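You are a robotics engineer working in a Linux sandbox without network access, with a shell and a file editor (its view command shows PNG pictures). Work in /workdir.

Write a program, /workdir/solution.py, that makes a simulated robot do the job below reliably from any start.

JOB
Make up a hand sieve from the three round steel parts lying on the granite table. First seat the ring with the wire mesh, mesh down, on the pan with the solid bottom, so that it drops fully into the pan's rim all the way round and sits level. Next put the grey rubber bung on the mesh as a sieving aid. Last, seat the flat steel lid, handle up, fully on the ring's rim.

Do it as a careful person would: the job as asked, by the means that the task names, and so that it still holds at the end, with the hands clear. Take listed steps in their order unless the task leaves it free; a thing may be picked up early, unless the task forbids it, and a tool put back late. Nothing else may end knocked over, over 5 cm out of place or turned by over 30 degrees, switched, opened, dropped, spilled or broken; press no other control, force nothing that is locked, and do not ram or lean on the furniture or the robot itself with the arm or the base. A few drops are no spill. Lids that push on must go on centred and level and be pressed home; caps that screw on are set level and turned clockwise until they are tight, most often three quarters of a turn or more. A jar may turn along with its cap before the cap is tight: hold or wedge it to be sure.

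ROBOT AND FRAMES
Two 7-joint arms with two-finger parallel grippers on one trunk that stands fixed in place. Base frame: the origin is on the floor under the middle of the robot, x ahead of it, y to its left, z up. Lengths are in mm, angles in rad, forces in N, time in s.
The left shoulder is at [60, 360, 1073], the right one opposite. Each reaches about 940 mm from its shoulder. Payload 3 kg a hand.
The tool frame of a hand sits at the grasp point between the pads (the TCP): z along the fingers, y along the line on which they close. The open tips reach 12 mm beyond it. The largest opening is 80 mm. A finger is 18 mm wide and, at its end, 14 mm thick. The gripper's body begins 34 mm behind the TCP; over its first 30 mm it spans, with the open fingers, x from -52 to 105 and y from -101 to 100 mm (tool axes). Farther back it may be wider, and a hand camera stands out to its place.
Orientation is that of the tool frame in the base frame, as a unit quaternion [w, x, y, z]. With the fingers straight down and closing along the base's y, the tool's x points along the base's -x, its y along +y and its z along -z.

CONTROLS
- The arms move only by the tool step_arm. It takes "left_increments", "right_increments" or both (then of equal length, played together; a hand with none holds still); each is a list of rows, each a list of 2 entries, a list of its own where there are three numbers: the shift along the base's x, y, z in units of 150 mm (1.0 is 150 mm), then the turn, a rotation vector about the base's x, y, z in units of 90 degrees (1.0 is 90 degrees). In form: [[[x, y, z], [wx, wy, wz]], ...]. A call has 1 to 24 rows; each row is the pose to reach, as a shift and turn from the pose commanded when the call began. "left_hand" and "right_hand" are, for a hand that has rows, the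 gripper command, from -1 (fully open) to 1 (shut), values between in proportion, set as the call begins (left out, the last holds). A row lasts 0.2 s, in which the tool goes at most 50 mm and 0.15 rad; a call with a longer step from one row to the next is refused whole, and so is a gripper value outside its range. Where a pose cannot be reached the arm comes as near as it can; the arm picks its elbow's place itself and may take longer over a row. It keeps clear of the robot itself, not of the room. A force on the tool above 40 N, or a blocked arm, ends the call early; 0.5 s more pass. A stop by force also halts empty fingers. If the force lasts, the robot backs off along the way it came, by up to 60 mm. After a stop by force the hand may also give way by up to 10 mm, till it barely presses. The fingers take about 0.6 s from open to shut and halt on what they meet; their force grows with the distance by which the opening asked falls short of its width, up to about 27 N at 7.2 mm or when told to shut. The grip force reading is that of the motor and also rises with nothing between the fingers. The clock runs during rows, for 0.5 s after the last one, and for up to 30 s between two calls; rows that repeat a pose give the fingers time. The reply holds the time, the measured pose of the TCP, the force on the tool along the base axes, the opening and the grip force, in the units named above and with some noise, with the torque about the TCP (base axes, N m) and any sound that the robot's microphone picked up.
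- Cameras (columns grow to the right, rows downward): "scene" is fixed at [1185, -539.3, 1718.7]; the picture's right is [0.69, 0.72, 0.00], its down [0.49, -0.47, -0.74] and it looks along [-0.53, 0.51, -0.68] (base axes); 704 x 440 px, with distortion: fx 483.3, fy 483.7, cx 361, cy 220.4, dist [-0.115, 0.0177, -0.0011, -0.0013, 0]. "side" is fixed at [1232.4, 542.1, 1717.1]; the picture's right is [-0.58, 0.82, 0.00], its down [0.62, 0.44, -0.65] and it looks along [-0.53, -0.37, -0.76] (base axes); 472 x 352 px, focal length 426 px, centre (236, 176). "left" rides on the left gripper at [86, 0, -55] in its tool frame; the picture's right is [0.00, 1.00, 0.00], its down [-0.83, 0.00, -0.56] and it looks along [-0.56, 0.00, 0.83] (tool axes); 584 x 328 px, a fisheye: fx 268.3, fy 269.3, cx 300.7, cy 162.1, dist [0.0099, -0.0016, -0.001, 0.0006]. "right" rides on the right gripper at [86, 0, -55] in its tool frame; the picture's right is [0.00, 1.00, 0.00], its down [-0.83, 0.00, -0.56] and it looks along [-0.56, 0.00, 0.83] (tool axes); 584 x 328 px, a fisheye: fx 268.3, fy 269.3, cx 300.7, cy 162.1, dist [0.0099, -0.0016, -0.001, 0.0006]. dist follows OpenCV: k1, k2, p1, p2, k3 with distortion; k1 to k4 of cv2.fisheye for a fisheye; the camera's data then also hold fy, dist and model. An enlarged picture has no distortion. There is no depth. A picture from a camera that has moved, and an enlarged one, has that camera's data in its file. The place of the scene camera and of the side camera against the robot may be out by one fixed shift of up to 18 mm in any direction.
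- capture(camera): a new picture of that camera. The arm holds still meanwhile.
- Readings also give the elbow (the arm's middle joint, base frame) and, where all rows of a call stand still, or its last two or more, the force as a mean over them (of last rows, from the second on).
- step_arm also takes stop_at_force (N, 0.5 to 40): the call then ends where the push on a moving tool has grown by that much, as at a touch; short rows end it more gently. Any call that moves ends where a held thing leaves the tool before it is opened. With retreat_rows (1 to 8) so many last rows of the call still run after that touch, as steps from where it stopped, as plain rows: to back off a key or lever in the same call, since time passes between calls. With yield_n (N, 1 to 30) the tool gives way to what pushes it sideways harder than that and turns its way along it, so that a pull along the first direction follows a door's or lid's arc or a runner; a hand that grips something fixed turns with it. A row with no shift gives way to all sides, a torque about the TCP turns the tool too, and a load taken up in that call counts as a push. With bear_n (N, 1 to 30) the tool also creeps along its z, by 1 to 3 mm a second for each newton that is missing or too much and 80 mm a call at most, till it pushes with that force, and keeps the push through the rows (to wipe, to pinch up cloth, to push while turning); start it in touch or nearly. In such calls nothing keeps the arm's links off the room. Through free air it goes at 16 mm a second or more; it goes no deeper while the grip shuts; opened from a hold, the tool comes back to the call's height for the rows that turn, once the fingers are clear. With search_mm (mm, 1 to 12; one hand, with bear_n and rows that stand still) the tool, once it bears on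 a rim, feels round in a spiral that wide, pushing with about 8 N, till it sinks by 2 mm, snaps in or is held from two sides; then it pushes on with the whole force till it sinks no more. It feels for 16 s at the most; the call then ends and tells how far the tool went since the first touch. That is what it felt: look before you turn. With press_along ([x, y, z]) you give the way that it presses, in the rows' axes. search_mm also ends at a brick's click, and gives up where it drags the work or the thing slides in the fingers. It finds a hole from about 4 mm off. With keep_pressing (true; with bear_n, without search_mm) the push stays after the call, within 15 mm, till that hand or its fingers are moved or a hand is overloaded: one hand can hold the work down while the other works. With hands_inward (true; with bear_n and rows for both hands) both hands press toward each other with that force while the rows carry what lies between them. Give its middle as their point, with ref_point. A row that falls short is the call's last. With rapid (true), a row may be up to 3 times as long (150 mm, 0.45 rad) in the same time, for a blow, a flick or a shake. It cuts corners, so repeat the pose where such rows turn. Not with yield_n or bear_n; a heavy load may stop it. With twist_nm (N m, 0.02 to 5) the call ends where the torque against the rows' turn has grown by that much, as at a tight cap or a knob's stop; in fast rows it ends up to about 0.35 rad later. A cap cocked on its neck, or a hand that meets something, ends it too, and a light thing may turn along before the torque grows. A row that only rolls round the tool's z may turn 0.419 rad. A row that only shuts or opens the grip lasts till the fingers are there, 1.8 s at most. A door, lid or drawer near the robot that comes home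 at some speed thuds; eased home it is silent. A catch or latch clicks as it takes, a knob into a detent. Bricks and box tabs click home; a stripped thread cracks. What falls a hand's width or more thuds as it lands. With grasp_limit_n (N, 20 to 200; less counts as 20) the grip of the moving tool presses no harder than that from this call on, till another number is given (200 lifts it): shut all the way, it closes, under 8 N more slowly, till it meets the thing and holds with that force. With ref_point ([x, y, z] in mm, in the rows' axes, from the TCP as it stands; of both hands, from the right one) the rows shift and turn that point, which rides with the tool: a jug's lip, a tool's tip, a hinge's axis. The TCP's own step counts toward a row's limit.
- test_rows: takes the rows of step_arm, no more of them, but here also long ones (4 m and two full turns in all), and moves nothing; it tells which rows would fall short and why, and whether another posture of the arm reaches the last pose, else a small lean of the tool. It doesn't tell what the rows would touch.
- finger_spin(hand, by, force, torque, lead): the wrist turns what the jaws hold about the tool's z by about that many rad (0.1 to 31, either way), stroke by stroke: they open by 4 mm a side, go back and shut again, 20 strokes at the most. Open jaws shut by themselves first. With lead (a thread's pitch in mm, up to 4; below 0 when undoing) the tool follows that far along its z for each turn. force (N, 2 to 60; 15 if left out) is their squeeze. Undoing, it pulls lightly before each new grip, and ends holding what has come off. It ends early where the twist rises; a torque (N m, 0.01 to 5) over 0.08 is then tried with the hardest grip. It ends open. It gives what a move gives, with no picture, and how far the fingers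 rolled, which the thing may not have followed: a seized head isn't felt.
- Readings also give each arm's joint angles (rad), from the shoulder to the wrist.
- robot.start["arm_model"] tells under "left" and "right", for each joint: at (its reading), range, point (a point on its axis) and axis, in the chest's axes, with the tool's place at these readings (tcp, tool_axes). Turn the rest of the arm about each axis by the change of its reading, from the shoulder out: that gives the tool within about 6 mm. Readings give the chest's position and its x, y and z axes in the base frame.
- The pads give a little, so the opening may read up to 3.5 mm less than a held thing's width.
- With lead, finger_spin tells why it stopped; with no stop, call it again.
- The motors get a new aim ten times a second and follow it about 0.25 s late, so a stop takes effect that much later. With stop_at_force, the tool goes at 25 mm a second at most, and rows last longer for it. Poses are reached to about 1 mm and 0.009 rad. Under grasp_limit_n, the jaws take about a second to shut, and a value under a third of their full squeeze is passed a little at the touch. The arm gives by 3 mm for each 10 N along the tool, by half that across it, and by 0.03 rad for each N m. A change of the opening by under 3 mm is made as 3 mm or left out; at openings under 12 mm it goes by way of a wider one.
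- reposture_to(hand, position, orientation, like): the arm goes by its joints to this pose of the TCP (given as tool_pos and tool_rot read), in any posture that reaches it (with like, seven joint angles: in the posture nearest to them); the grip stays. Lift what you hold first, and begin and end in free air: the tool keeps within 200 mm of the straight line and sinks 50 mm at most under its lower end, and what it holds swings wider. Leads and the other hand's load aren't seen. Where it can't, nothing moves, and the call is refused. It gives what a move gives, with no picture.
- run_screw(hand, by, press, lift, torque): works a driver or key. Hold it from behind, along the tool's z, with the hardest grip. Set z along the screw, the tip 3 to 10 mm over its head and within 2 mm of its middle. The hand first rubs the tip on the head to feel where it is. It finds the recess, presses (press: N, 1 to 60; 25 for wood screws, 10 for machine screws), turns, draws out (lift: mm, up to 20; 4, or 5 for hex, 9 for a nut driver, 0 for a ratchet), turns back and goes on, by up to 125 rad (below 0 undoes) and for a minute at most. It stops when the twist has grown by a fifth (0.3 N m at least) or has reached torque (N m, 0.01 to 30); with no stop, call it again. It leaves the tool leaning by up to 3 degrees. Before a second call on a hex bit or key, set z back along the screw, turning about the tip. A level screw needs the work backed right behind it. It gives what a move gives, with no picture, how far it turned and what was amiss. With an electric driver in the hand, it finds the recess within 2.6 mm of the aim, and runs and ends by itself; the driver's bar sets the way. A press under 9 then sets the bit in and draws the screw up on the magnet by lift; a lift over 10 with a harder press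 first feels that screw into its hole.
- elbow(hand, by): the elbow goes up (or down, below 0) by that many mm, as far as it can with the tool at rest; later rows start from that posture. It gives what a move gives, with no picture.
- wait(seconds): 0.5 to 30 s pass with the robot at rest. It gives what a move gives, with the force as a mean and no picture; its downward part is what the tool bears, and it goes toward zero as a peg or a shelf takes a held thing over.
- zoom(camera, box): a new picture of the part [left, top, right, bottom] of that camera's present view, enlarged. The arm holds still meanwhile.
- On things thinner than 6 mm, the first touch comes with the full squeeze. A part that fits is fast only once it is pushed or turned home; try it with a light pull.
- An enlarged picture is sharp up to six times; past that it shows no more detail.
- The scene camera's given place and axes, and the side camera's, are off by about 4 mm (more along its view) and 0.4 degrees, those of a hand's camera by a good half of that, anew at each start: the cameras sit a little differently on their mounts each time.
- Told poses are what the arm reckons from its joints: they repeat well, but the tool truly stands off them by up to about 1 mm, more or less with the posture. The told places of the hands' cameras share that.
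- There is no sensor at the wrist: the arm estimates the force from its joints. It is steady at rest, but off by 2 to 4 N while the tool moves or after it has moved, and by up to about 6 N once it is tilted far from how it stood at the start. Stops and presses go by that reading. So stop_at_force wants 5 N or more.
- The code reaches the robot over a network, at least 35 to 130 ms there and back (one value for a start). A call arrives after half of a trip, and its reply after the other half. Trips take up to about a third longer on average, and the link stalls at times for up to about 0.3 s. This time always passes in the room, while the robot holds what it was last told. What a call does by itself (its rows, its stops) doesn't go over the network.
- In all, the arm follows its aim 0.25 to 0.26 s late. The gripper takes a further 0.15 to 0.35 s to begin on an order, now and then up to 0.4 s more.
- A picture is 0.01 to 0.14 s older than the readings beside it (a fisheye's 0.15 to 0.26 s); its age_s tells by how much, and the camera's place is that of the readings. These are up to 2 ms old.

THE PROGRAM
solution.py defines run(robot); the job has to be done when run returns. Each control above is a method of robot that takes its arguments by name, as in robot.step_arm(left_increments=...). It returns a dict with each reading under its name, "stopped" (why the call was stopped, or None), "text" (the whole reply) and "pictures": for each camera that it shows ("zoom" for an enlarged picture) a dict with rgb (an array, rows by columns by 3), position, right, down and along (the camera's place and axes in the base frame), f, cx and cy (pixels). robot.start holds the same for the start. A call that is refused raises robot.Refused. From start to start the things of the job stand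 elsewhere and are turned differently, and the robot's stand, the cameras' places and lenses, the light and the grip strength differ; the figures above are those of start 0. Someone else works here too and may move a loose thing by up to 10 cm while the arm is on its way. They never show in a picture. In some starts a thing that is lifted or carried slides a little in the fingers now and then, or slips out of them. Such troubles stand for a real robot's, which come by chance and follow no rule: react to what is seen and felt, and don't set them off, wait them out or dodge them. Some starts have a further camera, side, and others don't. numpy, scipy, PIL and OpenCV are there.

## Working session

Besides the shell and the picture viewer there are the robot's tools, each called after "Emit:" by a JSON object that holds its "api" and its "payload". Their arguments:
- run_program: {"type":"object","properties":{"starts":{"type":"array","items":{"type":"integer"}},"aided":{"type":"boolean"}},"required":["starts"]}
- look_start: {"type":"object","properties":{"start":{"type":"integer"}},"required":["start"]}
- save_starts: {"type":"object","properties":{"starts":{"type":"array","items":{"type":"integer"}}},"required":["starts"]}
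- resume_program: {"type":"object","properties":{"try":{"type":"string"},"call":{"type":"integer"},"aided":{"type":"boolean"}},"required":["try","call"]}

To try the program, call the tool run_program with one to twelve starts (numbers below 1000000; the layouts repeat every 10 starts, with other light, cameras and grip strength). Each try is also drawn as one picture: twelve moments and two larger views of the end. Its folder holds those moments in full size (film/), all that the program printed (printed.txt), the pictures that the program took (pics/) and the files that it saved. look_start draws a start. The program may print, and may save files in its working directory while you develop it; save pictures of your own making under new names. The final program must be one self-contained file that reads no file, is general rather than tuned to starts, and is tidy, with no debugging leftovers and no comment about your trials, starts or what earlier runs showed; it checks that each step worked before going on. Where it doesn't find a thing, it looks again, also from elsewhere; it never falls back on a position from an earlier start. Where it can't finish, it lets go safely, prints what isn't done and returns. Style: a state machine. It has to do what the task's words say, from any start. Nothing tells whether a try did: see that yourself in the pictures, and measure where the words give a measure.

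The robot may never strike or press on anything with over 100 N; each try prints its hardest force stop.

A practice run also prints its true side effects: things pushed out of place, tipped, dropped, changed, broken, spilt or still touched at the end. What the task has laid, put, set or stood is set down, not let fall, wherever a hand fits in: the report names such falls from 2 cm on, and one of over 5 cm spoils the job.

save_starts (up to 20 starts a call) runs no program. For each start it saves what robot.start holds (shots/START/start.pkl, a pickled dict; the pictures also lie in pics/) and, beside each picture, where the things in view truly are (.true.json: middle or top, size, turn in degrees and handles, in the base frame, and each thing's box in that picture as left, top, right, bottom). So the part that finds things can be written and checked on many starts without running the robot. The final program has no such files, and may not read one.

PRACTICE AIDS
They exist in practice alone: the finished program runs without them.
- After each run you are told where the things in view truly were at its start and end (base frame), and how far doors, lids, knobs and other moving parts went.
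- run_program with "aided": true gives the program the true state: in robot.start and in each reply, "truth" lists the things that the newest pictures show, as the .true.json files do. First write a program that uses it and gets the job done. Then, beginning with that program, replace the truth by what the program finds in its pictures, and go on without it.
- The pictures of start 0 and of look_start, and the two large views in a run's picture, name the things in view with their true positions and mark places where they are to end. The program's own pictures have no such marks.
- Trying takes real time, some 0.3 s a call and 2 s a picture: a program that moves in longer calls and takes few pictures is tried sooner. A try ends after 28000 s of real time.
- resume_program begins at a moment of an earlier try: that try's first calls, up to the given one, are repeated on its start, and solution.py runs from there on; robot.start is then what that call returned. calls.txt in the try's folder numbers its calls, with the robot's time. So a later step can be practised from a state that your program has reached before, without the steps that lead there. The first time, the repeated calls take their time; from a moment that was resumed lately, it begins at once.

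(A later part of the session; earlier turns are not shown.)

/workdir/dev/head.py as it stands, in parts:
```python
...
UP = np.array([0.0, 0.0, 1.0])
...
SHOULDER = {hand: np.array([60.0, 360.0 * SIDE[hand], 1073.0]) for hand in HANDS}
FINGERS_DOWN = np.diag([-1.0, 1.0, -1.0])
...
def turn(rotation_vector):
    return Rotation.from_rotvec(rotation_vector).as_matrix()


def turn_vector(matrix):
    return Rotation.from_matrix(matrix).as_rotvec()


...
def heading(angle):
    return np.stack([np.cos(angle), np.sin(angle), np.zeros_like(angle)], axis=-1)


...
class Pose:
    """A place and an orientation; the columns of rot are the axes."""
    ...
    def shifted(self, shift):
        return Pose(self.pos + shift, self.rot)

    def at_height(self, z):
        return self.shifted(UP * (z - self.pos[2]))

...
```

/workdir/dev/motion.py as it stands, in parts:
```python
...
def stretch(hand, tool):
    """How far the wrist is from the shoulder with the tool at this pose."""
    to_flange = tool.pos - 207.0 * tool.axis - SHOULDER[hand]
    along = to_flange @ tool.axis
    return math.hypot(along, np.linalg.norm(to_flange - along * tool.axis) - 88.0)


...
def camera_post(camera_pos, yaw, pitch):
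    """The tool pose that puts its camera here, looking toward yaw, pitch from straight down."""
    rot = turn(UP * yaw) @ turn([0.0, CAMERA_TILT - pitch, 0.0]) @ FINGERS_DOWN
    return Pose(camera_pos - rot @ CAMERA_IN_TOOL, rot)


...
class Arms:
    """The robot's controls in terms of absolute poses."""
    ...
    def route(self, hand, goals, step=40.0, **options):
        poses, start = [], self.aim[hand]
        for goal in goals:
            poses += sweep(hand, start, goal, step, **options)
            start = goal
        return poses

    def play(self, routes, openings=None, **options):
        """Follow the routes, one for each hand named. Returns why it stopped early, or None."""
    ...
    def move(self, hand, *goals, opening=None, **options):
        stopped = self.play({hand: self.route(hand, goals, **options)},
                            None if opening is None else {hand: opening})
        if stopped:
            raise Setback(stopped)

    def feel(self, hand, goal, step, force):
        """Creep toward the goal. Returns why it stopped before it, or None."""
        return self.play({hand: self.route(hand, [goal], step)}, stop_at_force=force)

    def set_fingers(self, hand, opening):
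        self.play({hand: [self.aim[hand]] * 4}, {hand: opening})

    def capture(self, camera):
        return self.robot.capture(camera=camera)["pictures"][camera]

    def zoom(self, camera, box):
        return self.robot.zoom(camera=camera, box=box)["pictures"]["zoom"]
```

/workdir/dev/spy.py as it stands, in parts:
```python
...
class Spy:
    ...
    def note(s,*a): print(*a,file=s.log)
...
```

Emit:
{"api": "run_program", "payload": {"starts": [4], "aided": true}}

```text
start 4: the program ran to its end; ended at 30 s after 24 calls; force stops 1, the hardest at 40 N; side effects: sieve is still touched; picture: runs/007_start4/film.png
truly, at the start (base frame, mm): test sieve middle [698.0, 330.0, 900.0], turned -32.0 degrees; pan sieve rim top [695.0, -45.0, 922.0], turned -5.0 degrees; rubber bung middle [633.0, -217.0, 883.0], turned 49.0 degrees; sieve lid middle [720.0, -370.0, 886.0], turned 180.0 degrees; 850 micron sieve rim top [698.0, 330.0, 922.0], turned -116.0 degrees; receiver pan middle [695.0, -45.0, 900.0], turned 15.0 degrees; screw cap middle [888.0, -170.0, 965.0], turned -97.0 degrees; measuring cylinder middle [885.0, -290.0, 970.0], turned -86.0 degrees; sample jar middle [888.0, -170.0, 920.0], turned -97.0 degrees
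truly, at the end (base frame, mm): test sieve middle [696.0, -44.0, 952.0], turned -32.0 degrees; pan sieve rim top [695.0, -45.0, 922.0], turned -5.0 degrees; rubber bung middle [633.0, -217.0, 883.0], turned 49.0 degrees; sieve lid middle [720.0, -370.0, 886.0], turned 180.0 degrees; 850 micron sieve rim top [696.0, -44.0, 974.0], turned -116.0 degrees; receiver pan middle [695.0, -45.0, 900.0], turned 15.0 degrees; screw cap middle [888.0, -170.0, 965.0], turned -97.0 degrees; sample jar middle [888.0, -170.0, 920.0], turned -97.0 degrees; measuring cylinder middle [885.0, -290.0, 970.0], turned -86.0 degrees; lab spoon middle [870.0, -6.0, 872.0], turned -92.0 degrees; measuring cylinder middle [970.0, -245.0, 970.0], turned -95.0 degrees; lint free wipe middle [891.0, -464.0, 871.0], its own corners [[945.0, -399.0, 871.0], [847.0, -399.0, 871.0], [838.0, -527.0, 872.0], [937.0, -528.0, 871.0]], 100% lying open; centrifuge tube middle [895.0, 147.0, 934.0], turned -87.0 degrees; centrifuge tube middle [895.0, 189.0, 934.0], turned -92.0 degrees; tent sign middle [984.0, -15.0, 896.0], turned -90.0 degrees; centrifuge tube middle [895.0, 231.0, 934.0], turned -98.0 degrees
truly, parts that move: blue pedestal top drawer slides from 0 (shut) to 400 (open) mm: 0 at the start, 0 to 0 on the way, 0 at the end; centrifuge timer knob turns from 0 (shut) to 120 (open) degrees: 0 at the start, 0 to 0 on the way, 0 at the end; blue pedestal second drawer slides from 0 (shut) to 400 (open) mm: 0 at the start, 0 to 0 on the way, 0 at the end
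```

```bash
cd /workdir; d=$(ls -d runs/* | tail -1); cut -c1-190 $d/log.txt
```

```text
#1 t1.2 left n3 [599.9, 229.9, 1186.6] [-0.053, 0.0, 0.999, 0.002] F[-0.9, -1.4, 3.3] w80.0 g0.0 q1.695,0.23 
#1 t1.2 right n3 [599.7, -229.8, 1186.5] [-0.052, -0.001, 0.999, 0.0] F[1.1, -0.5, 1.3] w80.0 g0.2 q1.698,0.225 
#2 capture left pic0 survey sieve[698, 330, 900]t0 bung[633, -217, 883]t0 lid[720, -370, 886]t0 pan[695, -45, 900]t0
#3 capture right pic1 survey sieve[698, 330, 900]t0 bung[633, -217, 883]t0 lid[720, -370, 886]t0 pan[695, -45, 900]t0
#4 t4.3 left n12 [628.2, 400.0, 1000.4] [0.002, -0.383, 0.924, 0.001] F[1.4, 0.4, 3.0] w35.8 g0.1 q2.084,0.716 
#4 t4.3 right n12 [603.9, -215.5, 1217.6] [0.105, -0.511, 0.851, 0.062] F[0.8, -0.2, -2.0] w80.0 g0.1 q1.857,-0.934 
#5 capture left pic2 ringpre sieve[698, 330, 900]t0 bung[633, -217, 883]t0 lid[720, -370, 886]t0 pan[695, -45, 900]t0
#6 t5.4 left n2 [627.5, 399.9, 949.8] [0.001, -0.383, 0.924, 0.0] F[-0.2, 0.2, 1.3] w35.8 g0.0 q2.128,0.714 
#7 t7.5 left n8 [628.2, 400.2, 909.9] [0.0, -0.384, 0.923, 0.001] F[-0.6, 1.0, 1.0] w35.8 g0.2 q2.142,0.712 
#8 t9.3 left n4 [628.2, 400.2, 909.9] [0.0, -0.383, 0.924, 0.0] F[0.4, 1.2, 1.5] w3.8 g42.5 q2.143,0.71 
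#9 capture right pic3 panobs sieve[697, 331, 900]t0 bung[633, -217, 883]t0 lid[720, -370, 886]t0
#10 zoom right pic4 panobs sieve[697, 331, 900]t0 bung[633, -217, 883]t0 lid[720, -370, 886]t0
#11 t11.0 left n5 [627.6, 400.5, 984.2] [-0.002, -0.383, 0.924, 0.006] F[0.3, 1.4, -2.8] w3.8 g43.2 q2.093,0.723 
#12 t15.3 left n19 [624.5, 25.3, 985.2] [0.0, -0.381, 0.925, 0.0] F[0.3, -1.4, -1.6] w3.8 g43.3 q1.735,1.372 
#13 zoom right pic5 ringhover sieve[694, -44, 974]t0 bung[633, -217, 883]t0 lid[720, -370, 886]t0 pan[695, -45, 900]t0
#14 t16.1 left n1 [626.2, 24.6, 973.7] [0.0, -0.381, 0.925, 0.001] F[0.2, 0.4, -1.4] w3.8 g43.3 q1.737,1.374 
#15 t18.9 left n11 [626.5, 24.3, 961.9] [0.001, -0.381, 0.925, -0.002] F[-0.5, 0.6, 4.6] w3.8 g42.5 q1.749,1.375 
#16 zoom right pic6 ringdown sieve[695, -45, 952]t0 bung[633, -217, 883]t0 lid[720, -370, 886]t0 pan[695, -45, 900]t0
#17 t21.1 left n4 [626.3, 24.4, 962.0] [0.001, -0.381, 0.925, -0.002] F[0.6, -0.1, 0.5] w29.8 g0.0 q1.751,1.375 
#18 t22.1 left n2 [625.5, 24.7, 1018.0] [0.0, -0.385, 0.923, -0.001] F[1.1, 0.4, 0.5] w29.8 g0.1 q1.695,1.374 
#19 t26.1 left n17 [604.0, 125.4, 1216.9] [0.104, 0.513, 0.85, -0.061] F[1.4, 0.8, -0.3] w29.8 g0.0 q1.777,-0.777 
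#20 zoom right pic7 ringseated sieve[695, -45, 952]t0 bung[633, -217, 883]t0 lid[720, -370, 886]t0 pan[695, -45, 900]t0
#21 t28.7 right n10 [633.2, -217.0, 969.5] [0.001, -0.061, 0.998, 0.001] F[0.1, -0.4, 0.3] w50.0 g0.1 q2.028,0.129 
#22 capture right pic8 bungpre sieve[695, -45, 952]t0 bung[633, -217, 883]t0 lid[720, -370, 886]t0 pan[695, -45, 900]t0
#23 t29.8 right n2 [633.2, -215.9, 946.3] [-0.001, -0.062, 0.998, 0.003] F[0.1, -1.1, 1.0] w50.0 g0.0 q2.042,0.127 stopped in row 2 (right hand): the force on the tool passed its limit at 40
ABORT stopped in row 2 (right hand): the force on the tool passed its limit at 40 N (the readings are from after the stop); the commanded pose is now the measured one
#24 capture scene pic9 end sieve[696, -44, 952]t0 bung[633, -217, 883]t0 lid[720, -370, 886]t0 pan[695, -45, 900]t0
```

```bash
cd /workdir; cat > dev/e5.py <<'EOF'
def run(robot):
    spy=Spy(robot); A=Arms(spy); T=spy.truth; Z=870.
    C=lambda n: np.array(T[n]['centre'])
    def tool(pos,yaw,lean=0.): return Pose(np.array(pos,float),turn(UP*yaw)@turn([0,-lean,0])@FINGERS_DOWN)
    # reach
    for z,yaw,lean in ((1000,0.5,0),(900,0.5,0),(1000,-1,0),(1000,2.0,0),(900,0.3,0.4)):
        out=[]
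        for r in (770,780,790,800,810,870,880,890,900):
            g=tool(SHOULDER['right']*[1,1,0]+r*heading(0.5)+UP*z,yaw,lean)
            if not 685<stretch('right',g)<730: continue
            aim=A.aim['right']; route=A.route('right',[g])[-20:]
            t=robot.test_rows(right_increments=[[((p.pos-aim.pos)/150).tolist(),(turn_vector(p.rot@aim.rot.T)/(math.pi/2)).tolist()] for p in route])['text']
            out.append((round(stretch('right',g)),'ok' if 'every' in t else t[t.find('short by'):][:30]))
        spy.note(z,yaw,lean,out)
    A.play({'left':A.route('left',[camera_post(np.array([560,230,1120.]),-math.pi/2,math.radians(85))]),'right':A.route('right',[tool([560,-170,1060],0)])},{'right':36,'left':80})
    for yaw in (0,math.pi/2,-math.pi/2):
        A.move('right',tool([560,-170,1060],yaw)); spy.tag='hand'; A.zoom('left',[180,20,420,260])
    A.play({'left':A.route('left',[tool([560,300,1100],0)]),'right':A.route('right',[tool([560,-300,1150],0)])})
    A.capture('left')
    for k in range(2):
        ring=C('test sieve'); pan=C('receiver pan'); phi=math.radians(135)
        g=tool(np.array([ring[0],ring[1],Z+40])+99*heading(phi),phi-math.pi/2)
        A.move('left',g.at_height(Z+130),opening=36); A.capture('left')
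    A.move('left',g.at_height(Z+80)); A.feel('left',g,5,12); A.set_fingers('left',0)
    p=tool(np.array([pan[0],pan[1],Z+40+52])+99*heading(phi),phi-math.pi/2)
    A.move('left',g.shifted(UP*75),step=15); A.move('left',p.shifted(UP*23),step=25,ease=True); A.capture('scene')
    d=C('receiver pan')-C('test sieve'); d[2]=0; p=A.aim['left'].shifted(d).at_height(p.pos[2])
    A.move('left',p.shifted(UP*12)); A.feel('left',p.shifted(-UP*4),1.5,7); A.capture('scene')
    A.move('left',A.aim['left'].shifted(np.array([0,90,0.])),step=6); A.capture('scene')
    A.set_fingers('left',30); A.move('left',A.aim['left'].shifted(UP*100)); A.capture('scene')
EOF
cat dev/head.py dev/motion.py dev/spy.py dev/e5.py > solution.py
```

```text
(no output)
```

Emit:
{"api": "run_program", "payload": {"starts": [4], "aided": true}}

```text
start 4: the program ran to its end; ended at 44 s after 47 calls; force stops 0; side effects: sieve was pushed out of place; picture: runs/008_start4/film.png
truly, at the start (base frame, mm): test sieve middle [698.0, 330.0, 900.0], turned -32.0 degrees; pan sieve rim top [695.0, -45.0, 922.0], turned -5.0 degrees; rubber bung middle [633.0, -217.0, 883.0], turned 49.0 degrees; sieve lid middle [720.0, -370.0, 886.0], turned 180.0 degrees; 850 micron sieve rim top [698.0, 330.0, 922.0], turned -116.0 degrees; receiver pan middle [695.0, -45.0, 900.0], turned 15.0 degrees; screw cap middle [888.0, -170.0, 965.0], turned -97.0 degrees; measuring cylinder middle [885.0, -290.0, 970.0], turned -86.0 degrees; sample jar middle [888.0, -170.0, 920.0], turned -97.0 degrees
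truly, at the end (base frame, mm): test sieve middle [695.0, 45.0, 952.0], turned -32.0 degrees; pan sieve rim top [695.0, 43.0, 922.0], turned -6.0 degrees; rubber bung middle [633.0, -217.0, 883.0], turned 49.0 degrees; sieve lid middle [720.0, -370.0, 886.0], turned 180.0 degrees; 850 micron sieve rim top [695.0, 45.0, 974.0], turned -116.0 degrees; receiver pan middle [695.0, 43.0, 900.0], turned 14.0 degrees; centrifuge tube middle [895.0, 147.0, 934.0], turned -87.0 degrees; centrifuge tube middle [895.0, 189.0, 934.0], turned -92.0 degrees; centrifuge tube middle [895.0, 231.0, 934.0], turned -98.0 degrees; tube rack middle [895.0, 210.0, 900.0], turned -90.0 degrees; centrifuge tube middle [895.0, 273.0, 934.0], turned -93.0 degrees; lab spoon middle [870.0, -6.0, 872.0], turned -92.0 degrees; measuring cylinder middle [885.0, -290.0, 970.0], turned -86.0 degrees; screw cap middle [888.0, -170.0, 965.0], turned -97.0 degrees; sample jar middle [888.0, -170.0, 920.0], turned -97.0 degrees; tent sign middle [984.0, -15.0, 896.0], turned -90.0 degrees
truly, parts that move: blue pedestal top drawer slides from 0 (shut) to 400 (open) mm: 0 at the start, 0 to 0 on the way, 0 at the end; centrifuge timer knob turns from 0 (shut) to 120 (open) degrees: 0 at the start, 0 to 0 on the way, 0 at the end; blue pedestal second drawer slides from 0 (shut) to 400 (open) mm: 0 at the start, 0 to 0 on the way, 0 at the end
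```

```bash
cd /workdir; d=$(ls -d runs/* | tail -1); head -5 $d/log.txt; tail -9 $d/log.txt | cut -c1-170; cat > dev/load.py <<'EOF'
import json,glob,cv2,numpy as np
def pic(f):
    p=json.load(open(f[:-4]+'.json'))
    for k in ('position','right','down','along','dist'):
        if k in p: p[k]=np.array(p[k],float)
    p['rgb']=cv2.imread(f)[:,:,::-1].copy(); return p
def load(d):
    meta=json.load(open(d+'/meta.json')); fs=[f for f in sorted(glob.glob(d+'/pics/*.png')) if not f.split('/')[-1].startswith('000_')]
    assert len(fs)==len(meta),(d,len(fs),len(meta))
    for m,f in zip(meta,fs): m['file']=f
    return meta
EOF
cat > dev/handpic.py <<EOF
import sys; sys.path.insert(0,'dev')
from load import *
exec(open('dev/head.py').read())
ims=[]
for m in load('$d')[:3]:
    p=pic(m['file']); i=p['rgb'][:,:,::-1].copy(); t=np.array(m['read']['right_tool_pos'])
    def P(X):
        X=X-p['position']; z=X@p['along']; return (int(p['f']*(X@p['right'])/z+p['cx']),int(p['f']*(X@p['down'])/z+p['cy']))
    for a in range(-150,151,50): cv2.line(i,P(t+[a,0,-20]),P(t+[a,0,280]),(0,255,0),1)
    for z in range(0,251,50): cv2.line(i,P(t+[-150,0,z]),P(t+[150,0,z]),(0,255,0),1)
    ims.append(i[::-1,::-1])
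cv2.imwrite('v/a.png',np.hstack(ims))
EOF
python3 dev/handpic.py
```

```text
1000 0.5 0 [(695, 'ok'), (705, 'ok'), (715, 'ok'), (724, 'short by 7.0 mm and 0.0 rad; n')]
900 0.5 0 [(693, 'ok'), (703, 'ok'), (713, 'ok'), (723, 'short by 4.0 mm and 0.0 rad; n')]
1000 -1 0 [(695, 'ok'), (705, 'ok'), (715, 'ok'), (724, 'short by 7.0 mm and 0.017 rad;')]
1000 2.0 0 [(695, 'ok'), (705, 'ok'), (715, 'ok'), (724, 'short by 7.0 mm and 0.035 rad;')]
900 0.3 0.4 [(710, 'ok'), (720, 'ok'), (730, 'short by 15.0 mm and 0.017 rad')]
#20 capture scene pic6 hand sieve[694, -44, 974]t0 bung[633, -217, 883]t0 lid[720, -370, 886]t0 pan[695, -45, 900]t0
#21 t34.7 left n1 [626.1, 24.3, 974.4] [-0.001, -0.382, 0.924, -0.001] F[-1.6, -1.3, -1.1] w3.8 g43.0 q1.738,1.36 
#22 t37.8 left n11 [625.9, 24.5, 961.8] [0.001, -0.382, 0.924, -0.002] F[-0.2, 2.7, -1.9] w3.8 g43.4 q1.752,1.361 stopped in row 11 (left hand): the force on the tool cha
#23 capture scene pic7 hand sieve[695, -45, 952]t0 bung[633, -217, 883]t0 lid[720, -370, 886]t0 pan[695, -45, 900]t0
#24 t41.4 left n15 [625.8, 113.9, 962.1] [0.0, -0.383, 0.924, -0.001] F[1.5, -0.6, 0.5] w3.8 g43.1 q1.929,1.223 
#25 capture scene pic8 hand sieve[695, 45, 952]t0 bung[633, -217, 883]t0 lid[720, -370, 886]t0 pan[695, 43, 900]t0
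#26 t43.2 left n4 [625.7, 113.8, 962.1] [0.0, -0.383, 0.924, -0.001] F[1.9, 1.0, 1.4] w29.8 g0.0 q1.929,1.223 
#27 t44.4 left n3 [625.6, 114.5, 1061.4] [0.0, -0.383, 0.924, 0.0] F[0.1, 0.0, 0.5] w29.8 g0.1 q1.817,1.213 
#28 capture scene pic9 hand sieve[695, 45, 952]t0 bung[633, -217, 883]t0 lid[720, -370, 886]t0 pan[695, 43, 900]t0
```

View /workdir/v/a.png

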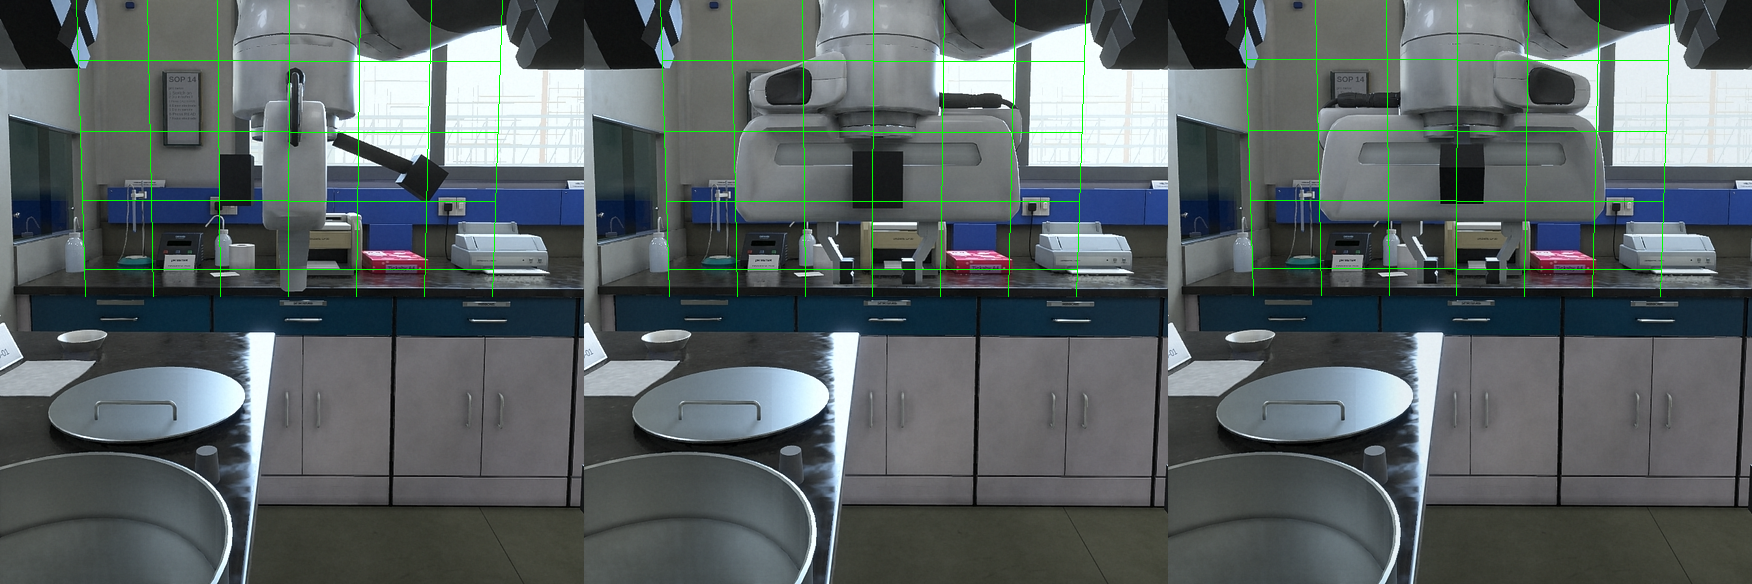

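```bash
cd /workdir; python3 - <<'EOF'
import sys; sys.path.insert(0,'dev')
from load import *
M=load('runs/007_start4')
im=lambda i: cv2.imread(M[i]['file'])
top=np.vstack([np.hstack([im(0),im(1),im(2)]),np.hstack([im(3),im(8),im(8)*0])])
z=np.hstack([cv2.resize(im(i),(584,584)) for i in (4,5,7)])
print([im(i).shape for i in (4,5,7)],pic(M[4]['file'])['f'])
cv2.imwrite('v/a.png',np.vstack([top,z]))
EOF
```

```text
[(584, 584, 3), (584, 584, 3), (584, 584, 3)] 865.9
```

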